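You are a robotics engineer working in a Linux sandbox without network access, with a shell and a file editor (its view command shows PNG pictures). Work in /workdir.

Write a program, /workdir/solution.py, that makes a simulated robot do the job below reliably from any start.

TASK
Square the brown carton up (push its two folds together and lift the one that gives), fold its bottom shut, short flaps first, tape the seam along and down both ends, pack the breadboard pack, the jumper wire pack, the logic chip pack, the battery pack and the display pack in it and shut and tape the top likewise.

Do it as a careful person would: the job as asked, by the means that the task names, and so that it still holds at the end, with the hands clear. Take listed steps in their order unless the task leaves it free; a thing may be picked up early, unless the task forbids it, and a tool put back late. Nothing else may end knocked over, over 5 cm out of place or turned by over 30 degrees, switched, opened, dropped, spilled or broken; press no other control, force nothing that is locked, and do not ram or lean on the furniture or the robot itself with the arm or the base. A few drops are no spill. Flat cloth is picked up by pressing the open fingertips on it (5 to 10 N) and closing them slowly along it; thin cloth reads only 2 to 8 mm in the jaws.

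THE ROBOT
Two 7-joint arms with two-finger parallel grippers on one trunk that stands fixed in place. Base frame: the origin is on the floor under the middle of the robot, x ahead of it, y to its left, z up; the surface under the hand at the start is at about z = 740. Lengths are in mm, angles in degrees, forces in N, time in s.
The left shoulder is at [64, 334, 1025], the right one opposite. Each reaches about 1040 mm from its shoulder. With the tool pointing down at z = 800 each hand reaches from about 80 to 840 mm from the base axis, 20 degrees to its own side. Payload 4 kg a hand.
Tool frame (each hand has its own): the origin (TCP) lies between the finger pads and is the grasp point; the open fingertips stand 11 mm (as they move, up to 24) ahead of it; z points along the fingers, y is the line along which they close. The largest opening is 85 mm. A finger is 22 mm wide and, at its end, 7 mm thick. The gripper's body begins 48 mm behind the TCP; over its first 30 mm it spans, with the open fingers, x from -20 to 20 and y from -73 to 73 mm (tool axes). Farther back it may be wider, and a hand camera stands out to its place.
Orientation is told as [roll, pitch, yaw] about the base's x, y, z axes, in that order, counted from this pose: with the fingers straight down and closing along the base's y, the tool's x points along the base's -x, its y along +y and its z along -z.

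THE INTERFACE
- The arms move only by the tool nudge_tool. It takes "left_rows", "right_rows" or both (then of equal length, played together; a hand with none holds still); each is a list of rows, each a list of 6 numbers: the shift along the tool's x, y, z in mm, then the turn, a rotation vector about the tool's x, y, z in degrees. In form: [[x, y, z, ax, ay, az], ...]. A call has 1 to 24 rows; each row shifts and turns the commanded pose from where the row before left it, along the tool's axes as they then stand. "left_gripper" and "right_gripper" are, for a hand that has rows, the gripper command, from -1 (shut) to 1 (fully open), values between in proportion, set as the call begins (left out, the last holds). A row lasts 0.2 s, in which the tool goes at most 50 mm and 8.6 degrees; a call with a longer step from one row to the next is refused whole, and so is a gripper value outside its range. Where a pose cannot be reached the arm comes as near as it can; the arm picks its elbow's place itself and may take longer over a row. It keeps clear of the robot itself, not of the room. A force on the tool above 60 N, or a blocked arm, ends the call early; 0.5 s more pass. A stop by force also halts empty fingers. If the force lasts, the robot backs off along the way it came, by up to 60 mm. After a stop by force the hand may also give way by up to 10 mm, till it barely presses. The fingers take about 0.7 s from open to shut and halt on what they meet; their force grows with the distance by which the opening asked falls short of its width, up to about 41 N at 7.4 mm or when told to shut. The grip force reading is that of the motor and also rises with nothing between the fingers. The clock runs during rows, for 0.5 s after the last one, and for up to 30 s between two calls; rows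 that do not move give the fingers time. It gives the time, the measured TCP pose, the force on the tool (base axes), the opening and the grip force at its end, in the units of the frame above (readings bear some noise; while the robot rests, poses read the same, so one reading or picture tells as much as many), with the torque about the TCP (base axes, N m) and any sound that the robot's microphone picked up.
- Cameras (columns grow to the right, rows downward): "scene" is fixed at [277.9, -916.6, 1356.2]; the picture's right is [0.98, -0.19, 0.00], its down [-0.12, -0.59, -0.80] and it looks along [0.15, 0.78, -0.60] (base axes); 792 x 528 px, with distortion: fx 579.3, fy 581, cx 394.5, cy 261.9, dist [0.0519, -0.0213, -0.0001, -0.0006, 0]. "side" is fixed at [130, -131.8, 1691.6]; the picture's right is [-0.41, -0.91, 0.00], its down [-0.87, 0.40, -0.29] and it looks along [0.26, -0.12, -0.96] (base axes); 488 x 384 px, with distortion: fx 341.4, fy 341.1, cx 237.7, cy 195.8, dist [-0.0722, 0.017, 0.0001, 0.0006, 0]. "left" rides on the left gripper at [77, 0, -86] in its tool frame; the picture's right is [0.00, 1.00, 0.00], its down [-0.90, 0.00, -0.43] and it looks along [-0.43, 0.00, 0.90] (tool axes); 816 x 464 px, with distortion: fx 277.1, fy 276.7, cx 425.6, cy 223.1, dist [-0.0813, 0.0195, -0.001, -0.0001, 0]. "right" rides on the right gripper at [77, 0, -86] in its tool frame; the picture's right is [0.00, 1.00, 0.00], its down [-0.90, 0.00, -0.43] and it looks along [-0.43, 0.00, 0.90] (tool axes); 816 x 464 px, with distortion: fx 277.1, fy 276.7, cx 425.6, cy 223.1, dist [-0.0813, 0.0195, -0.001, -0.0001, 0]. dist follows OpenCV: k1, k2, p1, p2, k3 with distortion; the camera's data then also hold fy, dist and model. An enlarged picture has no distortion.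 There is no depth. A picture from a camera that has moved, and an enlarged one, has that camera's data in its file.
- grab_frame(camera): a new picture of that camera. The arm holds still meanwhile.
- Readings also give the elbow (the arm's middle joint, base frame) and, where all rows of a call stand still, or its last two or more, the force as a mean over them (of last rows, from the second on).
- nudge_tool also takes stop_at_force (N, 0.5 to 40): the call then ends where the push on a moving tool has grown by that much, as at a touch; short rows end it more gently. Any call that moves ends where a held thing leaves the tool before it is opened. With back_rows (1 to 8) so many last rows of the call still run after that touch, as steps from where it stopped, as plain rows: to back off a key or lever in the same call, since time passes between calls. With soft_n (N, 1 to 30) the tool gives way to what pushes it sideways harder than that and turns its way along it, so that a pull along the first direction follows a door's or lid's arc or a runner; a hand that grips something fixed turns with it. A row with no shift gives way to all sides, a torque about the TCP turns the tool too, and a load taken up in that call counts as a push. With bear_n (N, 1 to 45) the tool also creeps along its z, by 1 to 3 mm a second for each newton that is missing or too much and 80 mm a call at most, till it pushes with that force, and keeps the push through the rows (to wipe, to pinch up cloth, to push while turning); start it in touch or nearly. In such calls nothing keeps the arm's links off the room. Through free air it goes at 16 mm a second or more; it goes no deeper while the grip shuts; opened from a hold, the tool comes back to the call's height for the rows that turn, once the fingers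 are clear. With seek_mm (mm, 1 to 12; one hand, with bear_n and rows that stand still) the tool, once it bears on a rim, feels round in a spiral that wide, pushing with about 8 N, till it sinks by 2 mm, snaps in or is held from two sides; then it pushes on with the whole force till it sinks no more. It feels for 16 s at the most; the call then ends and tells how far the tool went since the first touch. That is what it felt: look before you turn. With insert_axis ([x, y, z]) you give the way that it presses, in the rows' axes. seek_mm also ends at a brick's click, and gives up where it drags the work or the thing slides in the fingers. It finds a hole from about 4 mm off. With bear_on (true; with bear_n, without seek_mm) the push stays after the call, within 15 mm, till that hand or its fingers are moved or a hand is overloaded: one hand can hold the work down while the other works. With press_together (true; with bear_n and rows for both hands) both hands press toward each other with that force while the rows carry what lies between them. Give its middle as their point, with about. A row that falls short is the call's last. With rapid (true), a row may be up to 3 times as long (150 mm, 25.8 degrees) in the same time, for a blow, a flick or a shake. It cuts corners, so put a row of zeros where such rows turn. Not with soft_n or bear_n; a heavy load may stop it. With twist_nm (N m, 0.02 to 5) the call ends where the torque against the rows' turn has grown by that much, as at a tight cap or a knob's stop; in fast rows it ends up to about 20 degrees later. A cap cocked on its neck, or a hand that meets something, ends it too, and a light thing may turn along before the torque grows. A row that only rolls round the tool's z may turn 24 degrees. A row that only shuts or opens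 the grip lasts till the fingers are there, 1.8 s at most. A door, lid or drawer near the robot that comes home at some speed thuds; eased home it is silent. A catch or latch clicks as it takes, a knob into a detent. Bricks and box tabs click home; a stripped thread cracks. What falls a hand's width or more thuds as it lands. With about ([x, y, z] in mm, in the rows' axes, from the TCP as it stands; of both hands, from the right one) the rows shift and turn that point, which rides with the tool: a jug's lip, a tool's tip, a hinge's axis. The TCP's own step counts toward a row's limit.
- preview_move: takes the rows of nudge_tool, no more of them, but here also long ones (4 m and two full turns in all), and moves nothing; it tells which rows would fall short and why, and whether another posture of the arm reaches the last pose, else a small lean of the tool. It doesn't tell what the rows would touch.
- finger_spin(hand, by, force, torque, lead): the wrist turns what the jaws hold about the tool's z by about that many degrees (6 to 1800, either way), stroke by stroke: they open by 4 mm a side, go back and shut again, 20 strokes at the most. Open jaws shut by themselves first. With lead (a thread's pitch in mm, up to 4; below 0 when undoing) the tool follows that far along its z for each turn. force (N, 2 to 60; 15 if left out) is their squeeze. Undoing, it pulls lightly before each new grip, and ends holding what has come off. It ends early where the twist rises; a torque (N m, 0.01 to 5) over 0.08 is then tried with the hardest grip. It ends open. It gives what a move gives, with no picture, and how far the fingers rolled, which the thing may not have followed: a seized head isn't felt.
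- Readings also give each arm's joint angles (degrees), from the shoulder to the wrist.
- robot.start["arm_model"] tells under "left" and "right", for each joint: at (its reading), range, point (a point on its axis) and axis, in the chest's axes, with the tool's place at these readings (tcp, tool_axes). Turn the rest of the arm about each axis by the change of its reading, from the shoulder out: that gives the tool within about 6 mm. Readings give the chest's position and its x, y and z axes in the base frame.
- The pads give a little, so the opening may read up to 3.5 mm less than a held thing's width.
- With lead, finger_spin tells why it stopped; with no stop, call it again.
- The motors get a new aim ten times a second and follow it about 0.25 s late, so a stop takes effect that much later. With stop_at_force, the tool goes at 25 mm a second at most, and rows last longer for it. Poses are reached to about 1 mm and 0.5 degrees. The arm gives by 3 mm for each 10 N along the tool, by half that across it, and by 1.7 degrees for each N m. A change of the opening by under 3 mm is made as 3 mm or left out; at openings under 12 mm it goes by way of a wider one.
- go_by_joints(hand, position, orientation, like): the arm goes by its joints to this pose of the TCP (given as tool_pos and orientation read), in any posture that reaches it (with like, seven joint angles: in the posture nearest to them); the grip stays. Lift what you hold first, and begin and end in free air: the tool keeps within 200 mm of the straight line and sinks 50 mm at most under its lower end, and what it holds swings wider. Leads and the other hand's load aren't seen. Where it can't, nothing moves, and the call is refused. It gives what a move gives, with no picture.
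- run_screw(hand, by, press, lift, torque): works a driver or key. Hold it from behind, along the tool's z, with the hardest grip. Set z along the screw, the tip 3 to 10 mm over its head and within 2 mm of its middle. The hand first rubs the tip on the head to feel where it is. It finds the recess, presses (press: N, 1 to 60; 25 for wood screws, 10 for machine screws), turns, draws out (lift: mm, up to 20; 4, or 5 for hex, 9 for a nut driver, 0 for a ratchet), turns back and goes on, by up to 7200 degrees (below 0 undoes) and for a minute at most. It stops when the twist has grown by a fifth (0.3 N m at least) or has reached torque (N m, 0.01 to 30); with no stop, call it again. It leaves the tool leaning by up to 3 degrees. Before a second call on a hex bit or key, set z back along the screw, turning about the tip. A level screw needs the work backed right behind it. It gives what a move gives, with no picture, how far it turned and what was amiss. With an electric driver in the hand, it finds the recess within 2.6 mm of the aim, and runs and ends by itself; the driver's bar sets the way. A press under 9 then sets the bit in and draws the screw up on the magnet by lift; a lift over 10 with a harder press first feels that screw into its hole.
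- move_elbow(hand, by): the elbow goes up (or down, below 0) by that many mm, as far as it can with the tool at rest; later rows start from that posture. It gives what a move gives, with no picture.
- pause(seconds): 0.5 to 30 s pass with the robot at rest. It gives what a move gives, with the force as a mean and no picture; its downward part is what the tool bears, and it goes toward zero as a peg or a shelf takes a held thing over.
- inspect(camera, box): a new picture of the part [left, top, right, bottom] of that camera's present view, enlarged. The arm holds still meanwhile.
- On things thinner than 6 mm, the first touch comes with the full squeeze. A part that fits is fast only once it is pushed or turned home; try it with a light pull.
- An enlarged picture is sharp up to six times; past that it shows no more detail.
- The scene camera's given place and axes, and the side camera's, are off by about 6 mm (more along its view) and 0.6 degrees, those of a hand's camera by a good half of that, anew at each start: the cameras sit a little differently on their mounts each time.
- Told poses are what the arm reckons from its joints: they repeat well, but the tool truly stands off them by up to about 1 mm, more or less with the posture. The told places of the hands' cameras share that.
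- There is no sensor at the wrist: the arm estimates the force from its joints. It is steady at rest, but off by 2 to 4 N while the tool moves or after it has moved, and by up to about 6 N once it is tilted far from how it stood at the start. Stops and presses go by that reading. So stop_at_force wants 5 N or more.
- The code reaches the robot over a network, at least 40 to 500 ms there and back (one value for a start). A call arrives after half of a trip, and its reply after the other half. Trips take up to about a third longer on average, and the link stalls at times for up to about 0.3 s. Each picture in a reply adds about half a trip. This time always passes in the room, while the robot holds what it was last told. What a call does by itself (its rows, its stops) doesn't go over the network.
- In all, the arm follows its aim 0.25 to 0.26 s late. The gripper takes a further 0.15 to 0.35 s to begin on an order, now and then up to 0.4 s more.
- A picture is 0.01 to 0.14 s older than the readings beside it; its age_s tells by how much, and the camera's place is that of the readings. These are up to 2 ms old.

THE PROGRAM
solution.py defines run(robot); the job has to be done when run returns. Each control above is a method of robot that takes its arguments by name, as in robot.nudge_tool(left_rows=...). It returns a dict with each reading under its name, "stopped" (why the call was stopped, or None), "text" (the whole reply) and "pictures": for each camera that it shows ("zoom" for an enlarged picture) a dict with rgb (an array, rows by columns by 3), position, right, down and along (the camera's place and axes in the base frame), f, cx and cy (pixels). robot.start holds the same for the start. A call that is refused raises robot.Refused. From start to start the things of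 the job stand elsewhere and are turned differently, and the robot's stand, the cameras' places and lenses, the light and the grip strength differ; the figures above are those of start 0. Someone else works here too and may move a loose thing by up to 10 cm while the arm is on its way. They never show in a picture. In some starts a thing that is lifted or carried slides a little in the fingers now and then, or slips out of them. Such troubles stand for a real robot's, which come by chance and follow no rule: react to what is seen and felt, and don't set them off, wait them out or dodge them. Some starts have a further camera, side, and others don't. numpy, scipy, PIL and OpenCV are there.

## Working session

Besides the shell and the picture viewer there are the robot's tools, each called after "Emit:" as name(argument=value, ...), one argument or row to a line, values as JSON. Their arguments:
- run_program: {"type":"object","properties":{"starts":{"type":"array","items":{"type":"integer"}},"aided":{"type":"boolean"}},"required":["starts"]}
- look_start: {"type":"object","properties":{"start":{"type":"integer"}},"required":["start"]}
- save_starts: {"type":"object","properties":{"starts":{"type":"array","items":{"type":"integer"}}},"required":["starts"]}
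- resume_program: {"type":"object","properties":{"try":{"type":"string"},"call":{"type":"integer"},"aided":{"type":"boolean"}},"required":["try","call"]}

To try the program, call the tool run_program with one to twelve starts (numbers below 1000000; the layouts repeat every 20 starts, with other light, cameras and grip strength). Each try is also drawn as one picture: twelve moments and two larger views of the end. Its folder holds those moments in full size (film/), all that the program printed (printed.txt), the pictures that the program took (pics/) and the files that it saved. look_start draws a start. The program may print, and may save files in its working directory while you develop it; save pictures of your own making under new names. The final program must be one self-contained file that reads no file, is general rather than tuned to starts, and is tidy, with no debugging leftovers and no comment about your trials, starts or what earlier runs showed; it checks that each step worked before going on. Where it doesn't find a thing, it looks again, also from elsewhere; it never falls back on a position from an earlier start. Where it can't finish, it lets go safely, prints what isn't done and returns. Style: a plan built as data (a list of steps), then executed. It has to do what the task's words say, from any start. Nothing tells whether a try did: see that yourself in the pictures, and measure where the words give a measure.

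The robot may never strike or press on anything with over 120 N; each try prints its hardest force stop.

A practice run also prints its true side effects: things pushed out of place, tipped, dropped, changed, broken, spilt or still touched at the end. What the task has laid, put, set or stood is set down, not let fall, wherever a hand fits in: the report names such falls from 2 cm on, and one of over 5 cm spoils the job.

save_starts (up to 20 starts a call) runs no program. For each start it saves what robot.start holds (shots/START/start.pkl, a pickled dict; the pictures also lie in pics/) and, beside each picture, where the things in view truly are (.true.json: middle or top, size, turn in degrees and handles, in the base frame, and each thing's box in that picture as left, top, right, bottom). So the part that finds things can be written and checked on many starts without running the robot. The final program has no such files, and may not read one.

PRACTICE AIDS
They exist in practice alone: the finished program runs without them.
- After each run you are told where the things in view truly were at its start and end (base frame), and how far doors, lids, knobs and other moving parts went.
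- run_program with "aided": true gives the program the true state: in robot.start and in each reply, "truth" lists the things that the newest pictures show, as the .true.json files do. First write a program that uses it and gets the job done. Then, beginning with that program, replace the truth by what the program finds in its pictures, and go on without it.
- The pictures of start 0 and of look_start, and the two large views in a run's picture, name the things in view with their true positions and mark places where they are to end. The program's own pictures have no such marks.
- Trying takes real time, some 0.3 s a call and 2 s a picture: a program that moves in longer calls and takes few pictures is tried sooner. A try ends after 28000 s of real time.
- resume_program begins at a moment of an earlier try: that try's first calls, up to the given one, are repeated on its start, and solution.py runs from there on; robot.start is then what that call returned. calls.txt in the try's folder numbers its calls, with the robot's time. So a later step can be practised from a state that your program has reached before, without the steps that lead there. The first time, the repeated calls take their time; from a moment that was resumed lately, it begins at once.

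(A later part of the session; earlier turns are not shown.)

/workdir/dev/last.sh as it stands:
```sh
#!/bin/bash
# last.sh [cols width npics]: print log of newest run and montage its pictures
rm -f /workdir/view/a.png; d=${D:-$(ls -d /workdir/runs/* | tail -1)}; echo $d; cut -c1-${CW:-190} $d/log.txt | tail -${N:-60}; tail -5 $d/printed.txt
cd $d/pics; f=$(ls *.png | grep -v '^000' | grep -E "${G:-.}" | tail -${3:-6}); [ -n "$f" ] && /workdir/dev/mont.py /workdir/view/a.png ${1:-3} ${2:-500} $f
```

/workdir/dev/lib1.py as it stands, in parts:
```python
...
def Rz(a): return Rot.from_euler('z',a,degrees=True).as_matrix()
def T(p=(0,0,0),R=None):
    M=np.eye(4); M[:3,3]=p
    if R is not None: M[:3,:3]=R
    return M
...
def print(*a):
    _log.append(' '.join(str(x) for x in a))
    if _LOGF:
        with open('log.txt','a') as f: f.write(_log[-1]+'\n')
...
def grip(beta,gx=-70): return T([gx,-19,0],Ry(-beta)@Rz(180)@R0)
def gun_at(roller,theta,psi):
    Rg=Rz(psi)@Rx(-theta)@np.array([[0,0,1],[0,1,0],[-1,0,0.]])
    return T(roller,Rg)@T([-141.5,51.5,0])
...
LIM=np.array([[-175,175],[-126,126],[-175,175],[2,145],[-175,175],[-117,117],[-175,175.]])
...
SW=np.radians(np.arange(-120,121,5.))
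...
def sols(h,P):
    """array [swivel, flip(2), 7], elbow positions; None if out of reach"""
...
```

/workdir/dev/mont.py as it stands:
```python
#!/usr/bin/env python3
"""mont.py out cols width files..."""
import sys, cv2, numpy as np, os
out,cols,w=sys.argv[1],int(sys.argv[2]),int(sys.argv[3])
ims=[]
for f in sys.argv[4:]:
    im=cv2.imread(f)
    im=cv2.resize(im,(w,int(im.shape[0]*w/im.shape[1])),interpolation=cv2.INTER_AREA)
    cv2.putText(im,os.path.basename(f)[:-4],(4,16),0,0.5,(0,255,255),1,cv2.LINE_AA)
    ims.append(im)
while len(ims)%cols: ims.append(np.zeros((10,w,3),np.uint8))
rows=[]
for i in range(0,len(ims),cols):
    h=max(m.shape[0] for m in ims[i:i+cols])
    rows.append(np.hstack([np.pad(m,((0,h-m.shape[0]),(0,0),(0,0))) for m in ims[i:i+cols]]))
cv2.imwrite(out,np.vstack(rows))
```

```bash
cd /workdir; G='zoom|right|side' dev/last.sh 2 700 12
```

```text
/workdir/runs/031_start17
[ 396.2 -226.5  908.8] 2.4000000000000057
anchor #3 t301 |l d(-1.1,-0.9,4.4) F(1.2,3.5,30.0) w63 |r d(0.0,0.7,3.1) F(2.5,0.6,6.5) w22 | C(255,-170,861) y-114 t90 bbf=90 btf=-3 bw=88 fbf=83 lbf=90 lw=92 rbf=90 rw=92
u40 #4 t303 |r d(0.1,1.1,3.5) F(2.0,1.9,8.4) w22 | C(255,-170,861) y-114 t90 bbf=90 fbf=83 lw=92
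     M [-0.4, 0.59, 0.17]
u10 #5 t305 |r d(0.3,0.9,1.5) F(1.2,1.2,5.0) w22 | C(255,-171,861) y-114 t90 bbf=90 fbf=83 lw=92
     M [-0.32, 0.45, 0.08]
  TXT heard: snap
u-20 #6 t306 |r d(0.1,0.9,0.2) F(1.5,0.2,2.7) w22 | C(255,-171,861) y-114 t90 bbf=90 fbf=83 lw=92
     M [-0.13, 0.68, 0.1]
u-50 #7 t308 |r d(0.5,0.2,-3.2) F(1.9,-0.5,-3.4) w22 | C(255,-171,861) y-114 t90 bbf=90 fbf=83 lw=92
     M [0.03, 0.59, 0.08]
u-80 #8 t310 |r d(0.4,-0.3,-3.4) F(1.5,-0.3,-3.5) w22 | C(255,-171,861) y-114 t90 bbf=90 fbf=83 lw=92
     M [0.01, 0.43, -0.03]
up #12 t313 |r d(0.9,0.0,-3.2) F(1.5,0.6,-4.7) w22 | C(255,-171,861) y-114 t90 bbf=90 fbf=83 lw=92
     M [-0.16, 0.34, -0.01]
away #13 t315 |r d(0.3,0.1,-4.5) F(2.8,0.2,-3.5) w22 | C(256,-171,861) y-114 t90 bbf=90 fbf=83 lw=92
     M [-0.01, 0.62, 0.12]
  TXT right hand out of reach, approached as far as the arm can: row 10 (row 10: the arm would meet the other arm; short by 3.0 mm and 0.0 degrees)
  TXT the right upper arm leant on something, up to 7 N
SHORT
```

View /workdir/view/a.png

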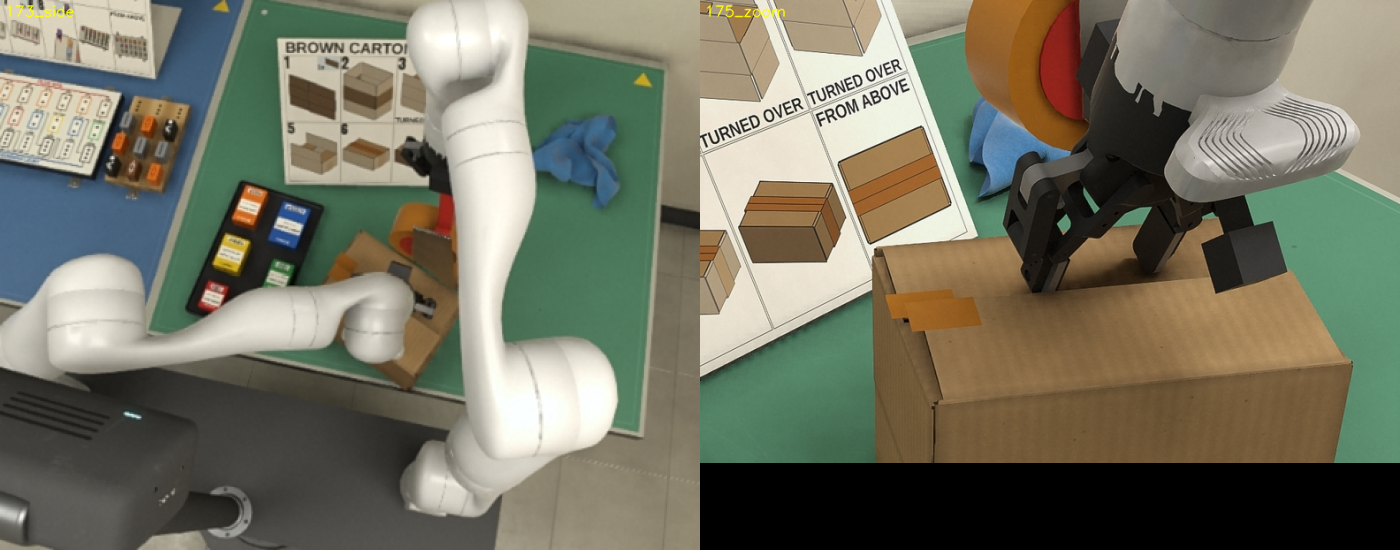

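```bash
cd /workdir
cat > /tmp/m.py <<'E'
from lib1 import *
import builtins; print=builtins.print
def path(S,be):
    g=grip(be,-45)
    return [S@gun_at([0,u,z],th,0)@g for u,z,th in [(150,-55,3),(121,-55,3),(121,0,3),(100,12,3),(50,12,0),(0,12,-15),(-50,12,-32),(-109,12,-50),(-121,0,-55),(-121,-25,-58),(-121,-55,-58),(-150,-45,-55),(-180,40,-35)]]
def ev(h,poses):
    best=None
    for P in poses[::-1]:
        S=sols(h,P)
        if S is None: return -99
        Q,E,W=S; Q=Q[:,0]; m=np.minimum(Q-LIM[:,0],LIM[:,1]-Q); m[:,3]*=2; m=m.min(1); m[np.abs(SW)>np.radians(50)]=-99
        if best is not None:
            jump=np.abs(Q[:,None]-Qn[None]).max(2)
            m=np.minimum(m,np.where((jump<130)&(np.abs(SW[:,None]-SW[None])<.4),best[None],-99).max(1))
        best,Qn=m,Q
    return best.max()
for be in (31,42):
  for yaw in (-90,-80,-70,-60,-50):
    print(be,yaw,' | '.join(' '.join('%3.0f'%min(ev('right',path(T([x,y,z],Rz(yaw)),be)) for z in (836,909)) for y in (-200,-240,-280,-320)) for x in (370,400,430,460)))
S=T([400,-260,909],Rz(-70))
for P in path(S,31): 
    s=sols('right',P); print(s[2],s[0][24,0],s[0][30,0])
E
./py /tmp/m.py
```

```text
31 -90 -33 -19  -5   5 | -38 -22  -8   7 | -42 -25 -10   5 | -44 -26 -10   4
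31 -80 -15  -0  14  11 | -16  -1  13  16 | -16  -1  14  18 | -14   1  15  13
31 -70   5  15  11   7 |   7  19  14  10 |  10  18  14   9 |  13  12   7   2
31 -60  16  11   6   1 |  18  13   8   3 |  12   9   5   0 |   3  -1  -6 -99
31 -50  10   5  -0  -5 |   9   6   1  -5 |   2  -1  -4  -8 | -99 -99 -99 -99
42 -90 -31 -20  -8  -1 | -41 -28 -14  -1 | -52 -34 -19  -5 | -99 -39 -22  -7
42 -80 -20  -6   2  10 | -24  -9   5  16 | -26 -11   4  17 | -27 -11   3  12
42 -70  -2  12  13  10 |  -3  12  17  13 |  -2  13  14   9 |   1  11   7   2
42 -60  17  13   9   5 |  18  15  12   8 |  12   9   6   2 |   3   0  -4  -8
42 -50  13   9   4  -1 |  10   8   5   1 |   2   1  -2  -5 | -99 -99 -99 -99
[ 679.2 -440.7 1197.7] [-10.1  51.2   0.   55.7 -49.4 106.6 -61.4] [-24.2  54.9 -36.1  55.7 -26.5  96.8 -74.2]
[ 651.9 -450.6 1197.7] [-11.5  47.5   0.   63.4 -47.9 104.9 -57.4] [-28.1  51.8 -37.7  63.4 -26.1  94.1 -71.8]
[ 651.9 -450.6 1252.7] [-11.5  45.    0.   57.9 -49.8 110.2 -63.7] [-27.4  49.  -38.3  57.9 -28.   99.8 -76.9]
[ 632.2 -457.8 1264.7] [-12.6  41.8   0.   61.8 -49.1 110.5 -62.4] [-30.2  46.3 -39.8  61.8 -28.2  99.5 -76.5]
[ 568.3 -481.1 1266.9] [-16.6  33.9   0.   76.1 -46.3 107.7 -52.4] [-40.6  40.  -45.1  76.1 -28.   94.9 -69.4]
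[ 436.1 -529.2 1263.5] [-27.9  21.1   0.   98.3 -43.8 103.4 -26.7] [-66.4  30.9 -58.3  98.3 -30.   87.9 -47.2]
[ 297.4 -579.7 1231.6] [-46.4  14.2   0.  115.7 -37.6 103.8   4.7] [-96.7  27.3 -69.1 115.7 -30.   87.9 -18.9]
[ 158.9 -630.1 1168.2] [-71.8  18.5   0.  126.  -22.3 103.6  40.8] [-117.5   30.8  -62.8  126.   -20.4   92.7   13.1]
[ 128.3 -641.2 1134. ] [-77.6  23.7   0.  127.9 -18.   99.9  50.2] [-118.    34.7  -56.3  127.9  -15.7   91.1   21.8]
[ 117.6 -645.1 1094.9] [-79.6  30.    0.  129.6 -16.7  93.7  55.8] [-115.    39.7  -49.9  129.6  -12.3   86.1   27.1]
[ 117.6 -645.1 1064.9] [-79.6  35.1   0.  130.5 -16.7  88.   57.6] [-111.9   44.   -45.6  130.5   -9.9   81.    28.5]
[ 101.  -651.1 1089. ] [-82.7  31.2   0.  129.2 -12.9  92.   54.5] [-117.2   40.7  -48.8  129.2   -8.    86.5   25.4]
[ 160.2 -629.6 1251. ] [-71.5   8.9   0.  118.2 -17.6 115.7  23.8] [-131.    24.5  -79.1  118.2  -19.2  106.5   -5.3]
```

```bash
cd /workdir; ls; ls dev; cat dev/lib1.py
```

```text
dev
pics
py
runs
shots
solution.py
start0
view
col.py
dry.py
e1.py
e10.py
e11.py
e12.py
e13.py
e14.py
e15.py
e16.py
e17.py
e18.py
e19.py
e2.py
e20.py
e21.py
e3.py
e4.py
e5.py
e6.py
e7.py
e8.py
e9.py
ik3.py
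kin.py
kin2.py
last.sh
lay.py
lib0.py
lib1.py
mont.py
vt.py
import numpy as np, cv2, pickle, json
from scipy.spatial.transform import Rotation as Rot
np.set_printoptions(precision=1, suppress=True, linewidth=170)
R0 = np.diag([-1., 1., -1.])
def rpy2R(o): return Rot.from_euler('xyz', o, degrees=True).as_matrix() @ R0
def R2rpy(R): return Rot.from_matrix(R @ R0.T).as_euler('xyz', degrees=True)
def Rx(a): return Rot.from_euler('x',a,degrees=True).as_matrix()
def Ry(a): return Rot.from_euler('y',a,degrees=True).as_matrix()
def Rz(a): return Rot.from_euler('z',a,degrees=True).as_matrix()
def T(p=(0,0,0),R=None):
    M=np.eye(4); M[:3,3]=p
    if R is not None: M[:3,:3]=R
    return M
inv=np.linalg.inv
def tip_ahead(w):
    s=-0.087+w/114.3; return 11+57.15*(np.sqrt(1-s*s)-0.754)
def gcmd(w): return float(np.clip(w/42.5-1,-1,1))
def project(pic, P):
    P=np.atleast_2d(np.array(P,float))-pic['position']
    z=P@pic['along']; x=P@pic['right']/z; y=P@pic['down']/z
    if 'dist' in pic:
        k1,k2,p1,p2,k3=pic['dist']; r2=x*x+y*y; k=1+k1*r2+k2*r2*r2+k3*r2**3
        x,y=x*k+2*p1*x*y+p2*(r2+2*x*x), y*k+p1*(r2+2*y*y)+2*p2*x*y
    return np.stack([pic['f']*x+pic['cx'], pic.get('fy',pic['f'])*y+pic['cy']],1)
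def blend(A,B,t):
    rv=Rot.from_matrix(A[:3,:3].T@B[:3,:3]).as_rotvec()
    return T(A[:3,3]+(B[:3,3]-A[:3,3])*t, A[:3,:3]@Rot.from_rotvec(rv*t).as_matrix())
def row(A,B):
    D=inv(A)@B
    return [float(v) for v in list(D[:3,3])+list(Rot.from_matrix(D[:3,:3]).as_rotvec(degrees=True))]
HANDS=('left','right')
_log=[]
def print(*a):
    _log.append(' '.join(str(x) for x in a))
    if _LOGF:
        with open('log.txt','a') as f: f.write(_log[-1]+'\n')
_LOGF=True
def grip(beta,gx=-70): return T([gx,-19,0],Ry(-beta)@Rz(180)@R0)
def gun_at(roller,theta,psi):
    Rg=Rz(psi)@Rx(-theta)@np.array([[0,0,1],[0,1,0],[-1,0,0.]])
    return T(roller,Rg)@T([-141.5,51.5,0])
L1,L2,L3=421.,314.5,309.5
SH={'left':np.array([60,330,1025.]),'right':np.array([60,-330,1025.])}
SG={'left':np.array([-1,1,1,1,1,1,1]),'right':np.array([1,1,-1,1,-1,1,-1])}
LIM=np.array([[-175,175],[-126,126],[-175,175],[2,145],[-175,175],[-117,117],[-175,175.]])
RT={h:np.diag([-1.,-1,1]) for h in SH}
SW=np.radians(np.arange(-120,121,5.))
def wrap(a): return (a+180)%360-180
def sols(h,P):
    """array [swivel, flip(2), 7], elbow positions; None if out of reach"""
    W=P[:3,3]-L3*P[:3,2]; d=W-SH[h]; D=np.linalg.norm(d)
    c4=(D*D-L1*L1-L2*L2)/(2*L1*L2)
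    if abs(c4)>1: return None
    q4=np.degrees(np.arccos(c4)); n=d/D; up=np.array([0,0,1.])-n*n[2]; up/=np.linalg.norm(up); sd=np.cross(n,up)
    a=(L1*L1-L2*L2+D*D)/(2*D); r=np.sqrt(L1*L1-a*a)
    E=a*n+r*(np.cos(SW)[:,None]*up+np.sin(SW)[:,None]*sd); u=E/L1; f=(d-E)/L2
    y=np.cross(u,f); y/=np.linalg.norm(y,axis=1,keepdims=True)
    q1=np.arctan2(u[:,1],u[:,0]); q2=np.arccos(u[:,2]); y2=np.stack([-np.sin(q1),np.cos(q1),0*q1],1)
    q3=np.arctan2(np.sum(np.cross(y2,y)*u,1),np.sum(y2*y,1))
    R4=np.stack([np.cross(y,f),y,f],2); Mx=np.transpose(R4,(0,2,1))@(P[:3,:3]@RT[h].T)
    q6=np.arccos(np.clip(Mx[:,2,2],-1,1)); q5=np.arctan2(Mx[:,1,2],Mx[:,0,2]); q7=np.arctan2(Mx[:,2,1],-Mx[:,2,0])
    Q=np.degrees(np.stack([q1,q2,q3,0*q1+np.radians(q4),q5,q6,q7],1))
    Q2=Q.copy(); Q2[:,4]+=180; Q2[:,5]*=-1; Q2[:,6]+=180
    return wrap(np.stack([Q,Q2],1)*SG[h]),E+SH[h],W
def margin(h,P,flip=None,roll=True):
    s=sols(h,P)
    if s is None: return -99,None
    Q,E,W=s; m=np.minimum(Q-LIM[:,0],LIM[:,1]-Q)
    if not roll: m=m[:,:,:6]
    m=m.min(2); m=np.minimum(m,((E[:,2]-860)/5)[:,None])
    if flip is not None: m[:,1-flip]=-99
    i=np.unravel_index(m.argmax(),m.shape); return m[i],Q[i]
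def best_path(h,poses,flip=0,q0=None):
    """joint angles for the first pose such that the following ones keep off the limits"""
    best=None
    for P in poses[::-1]:
        S=sols(h,P)
        if S is None: return -99,None
        Q,E,W=S; Q=Q[:,flip]; m=np.minimum(np.minimum(Q-LIM[:,0],LIM[:,1]-Q).min(1),(E[:,2]-860)/5)
        m=np.minimum(m,25)-np.abs(np.degrees(SW))*.08-.5*np.maximum(0,np.degrees(SW)*(1 if h=='left' else -1)-10)
        if best is not None:
            jump=np.abs(Q[:,None]-Qn[None]).max(2)
            m=np.minimum(m,np.where((jump<130)&(np.abs(SW[:,None]-SW[None])<.5),best[None],-99).max(1))
        best,Qn=m,Q
    if q0 is not None: best=best-.02*np.abs(Qn-q0).max(1)
    i=best.argmax(); return best[i],Qn[i]
class Short(Exception): pass
class B:
    def __init__(s, robot):
        s.n=-1; s.rb=robot; s.r=robot.start; s.truth={}; s.static={}; s.eat(s.r)
        s.cmd={h:s.pose(h) for h in HANDS}
        for c in ('scene','side'):
            if c in robot.start.get('pictures',{}): s.static[c]=robot.start['pictures'][c]
    def eat(s,r):
        s.fresh=set(); s.n+=1
        for t in r.get('truth',[]) or []: s.truth[t['name']]=t; s.fresh.add(t['name'])
        if 'left_tool_pos' in r: s.r=r
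        return r
    def pose(s,h): return T(s.r[h+'_tool_pos'],rpy2R(s.r[h+'_orientation']))
    def F(s,h): return np.array(s.r[h+'_wrist_force'])
    def move(s, left=None, right=None, lw=None, rw=None, step=45., astep=8., hold=0, **kw):
        """left/right: pose or list of poses"""
        P={h:(list(p) if isinstance(p,list) else [p]) for h,p in (('left',left),('right',right)) if p is not None}
        W={'left':lw,'right':rw}
        for h in HANDS:
            if W[h] is not None and h not in P: P[h]=[s.cmd[h]]
        n=max(len(p) for p in P.values())
        for h in P: P[h]=[s.cmd[h]]+P[h]+[P[h][-1]]*(n-len(P[h]))
        seq={h:[s.cmd[h]] for h in P}
        for i in range(n):
            m=1
            for h in P:
                r=np.array(row(P[h][i],P[h][i+1])); m=max(m,int(np.ceil(max(np.linalg.norm(r[:3])/step,np.linalg.norm(r[3:])/astep)-1e-6)))
            for h in P: seq[h]+=[blend(P[h][i],P[h][i+1],(k+1)/m) for k in range(m)]
        for h in P: seq[h]+=[seq[h][-1]]*hold
        N=len(next(iter(seq.values())))-1
        a=0; first=True
        while a<N:
            b=min(N,a+24); args={}
            for h in P:
                args[h+'_rows']=[row(seq[h][k],seq[h][k+1]) for k in range(a,b)]
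                if W[h] is not None and first: args[h+'_gripper']=gcmd(W[h])
            first=False
            r=s.eat(s.rb.nudge_tool(**args,**kw))
            for h in P: s.cmd[h]=seq[h][b]
            s.extra()
            if 'out of reach' in r['text']:
                for h in P: s.cmd[h]=s.pose(h)
                raise Short()
            if r['stopped'] and 'left the tool' in r['text']:
                import re
                k=min(N,a+int(re.search(r'stopped in row (\d+)',r['text']).group(1)))
                for h in P: s.cmd[h]=s.pose(h)
                return s.move(**{h:seq[h][k:] for h in P},step=max(step,30),astep=8.3,**kw)
            if r['stopped'] or 'bear_n' in kw or 'soft_n' in kw:
                for h in P: s.cmd[h]=s.pose(h)
                if r['stopped']: break
            for h in P:
                e=np.array(row(s.cmd[h],s.pose(h)))
                if np.linalg.norm(e[:3])>20 or np.linalg.norm(e[3:])>5: print('  OFF',h,e); 
            a=b
        return s.r
    def extra(s):
        for l in s.r['text'].split('\n'):
            k=l.split(':')[0]
            if not any(k.endswith(x) for x in ('tool_pos','orientation','wrist_force','moment','opening','gripper_force','joint angles','elbow','chest position','chest axes','mean force','stops so far',"tool's z of")) and k!='t': print('  TXT',l[:260].replace("the force on the tool changed by as much as was asked; the commanded pose now lies on the row's line, as far along as the tool got",'touch'))
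    def joints(s,h,P,like=None):
        a=dict(hand=h,position=[float(v) for v in P[:3,3]],orientation=[float(v) for v in R2rpy(P[:3,:3])])
        if like is not None: a['like']=[float(v) for v in like]
        s.eat(s.rb.go_by_joints(**a)); s.extra(); s.cmd[h]=s.pose(h)
    def fly(s,h,poses,flip=None):
        poses=poses if isinstance(poses,list) else [poses]
        m,q=max((best_path(h,poses,f,np.array(s.r[h+'_joint angles'])) for f in ((0,1) if flip is None else (flip,))),key=lambda x:x[0]); print('  fly',h,'margin %.0f'%m,np.round(q)); s.joints(h,poses[0],q); s.cmd[h]=s.pose(h)
    def held(s,g):
        if type(s.rb).__name__=='Dry': s.rb.held=g
    def pause(s,t): s.eat(s.rb.pause(seconds=t)); s.extra()
    def pic(s,c): return s.eat(s.rb.grab_frame(camera=c))['pictures'][c]
    def zoom(s,c,P,size):
        if c in HANDS: pic=s.pic(c)
        else:
            if c not in s.static: s.static[c]=s.pic(c)
            pic=s.static[c]
        u,v=project(pic,P)[0]; d=np.linalg.norm(np.array(P)-pic['position']); w=size/d*pic['f']/2
        H,W=pic['rgb'].shape[:2]; hh=w*H/W
        u=np.clip(u,min(w,W/2),max(W-w,W/2)); v=np.clip(v,min(hh,H/2),max(H-hh,H/2))
        return s.eat(s.rb.inspect(camera=c, box=[int(max(0,u-w)),int(max(0,v-hh)),int(min(W,u+w)),int(min(H,v+hh))]))['pictures']['zoom']
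    def log(s,tag='',hands=HANDS,only=None):
        o='%s #%d t%.0f'%(tag,s.n,s.r['t'])
        for h in hands:
            o+=' |%s d%s F%s w%.0f'%(h[0],f1(s.pose(h)[:3,3]-s.cmd[h][:3,3]),f1(s.F(h)),s.r[h+'_opening'])
        print(o+' | '+s.cs(only))
    def gun(s):
        t=s.truth.get('red tape gun') if 'red tape gun' in s.fresh else None
        print('      gun',t and (t['centre'],t['yaw'],t['tilt'],t['handles']),[ (n,s.truth[n]) for n in s.fresh if 'tape' in n and n!='red tape gun'])
    def carton(s): print('      ',s.cs())
    def cs(s,only=None):
        o=[]
        for n in sorted(s.fresh):
            t=s.truth[n]
            if n=='brown carton': o.append('C(%d,%d,%d) y%d t%d'%(*t['centre'],t['yaw'],t['tilt']))
            elif n.startswith('brown carton') and 'now' in t:
                k=''.join(w[0] for w in n.split()[2:])
                if abs(t['now'])>=1.5 and (only is None or k in only): o.append(k+'=%d'%round(t['now']))
        return ' '.join(o)
def f1(v): return '('+','.join('%.1f'%x for x in v)+')'
def tool(tip,R,w):
    """pose whose fingertip middle is at tip, for opening w"""
    R=R@R0; return T(np.array(tip,float)-R[:,2]*tip_ahead(w),R)

def frame(b):
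    t=b.truth['brown carton']; return T([t['centre'][0],t['centre'][1],740],Rz(t['yaw']+90))
def topframe(b,z):
    """frame of the shut top of the standing carton, and its skew"""
    c=b.truth['brown carton']; a=b.truth['brown carton left wall']['now'] if 'brown carton left wall' in b.fresh else ang(b)
    yaw=c['yaw']+90; sk=a-90
    return T([c['centre'][0],c['centre'][1],z],Rz(yaw))@T([76.5,76.5*sin(sk),0]),sk
def ang(b):
    for n in ('left','right'):
        if 'brown carton %s wall'%n in b.fresh: return b.truth['brown carton %s wall'%n]['now']
    return 180-b.truth['brown carton back wall']['now']
def cos(a): return np.cos(np.radians(a))
def sin(a): return np.sin(np.radians(a))
def clampT(side,tilt,az):
    n=np.array([0,side,0.]); l=np.array([sin(az),0,cos(az)])
    z=-(n*cos(tilt)+l*sin(tilt)); x=l*cos(tilt)-n*sin(tilt)
    return np.stack([x,np.cross(z,x),z],1)
SIDE={'left':1,'right':-1}
def clamp_pose(M,side,du,tilt,az,w,v=0,h=0):
    R=clampT(side,tilt,az)
    tip=np.array([v,side*(du+11*sin(tilt)),h]); return M@T(tip-R[:,2]*tip_ahead(w),R)
def on_flap(K,hinge,out,phi,s,R,w,gap=0):
    """K box frame; hinge point; out: outward dir; R: tool rot relative to down"""
    out=np.array(out,float); up=np.array([0,0,1.]); d=up*cos(phi)-out*sin(phi); n=out*cos(phi)+up*sin(phi)
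    Rt=R@R0; p=np.array(hinge)+d*s+n*(1.8+gap)
    p=p+Rt[:,0]*11*np.tanh(5*Rt[:,0]@n)+Rt[:,1]*(w/2+7)*np.tanh(5*Rt[:,1]@n)
    return K@tool(p,R,w)
def run(robot):
    b=B(robot)
    try: main(b)
    except Short: print('SHORT'); b.pic('scene')
```

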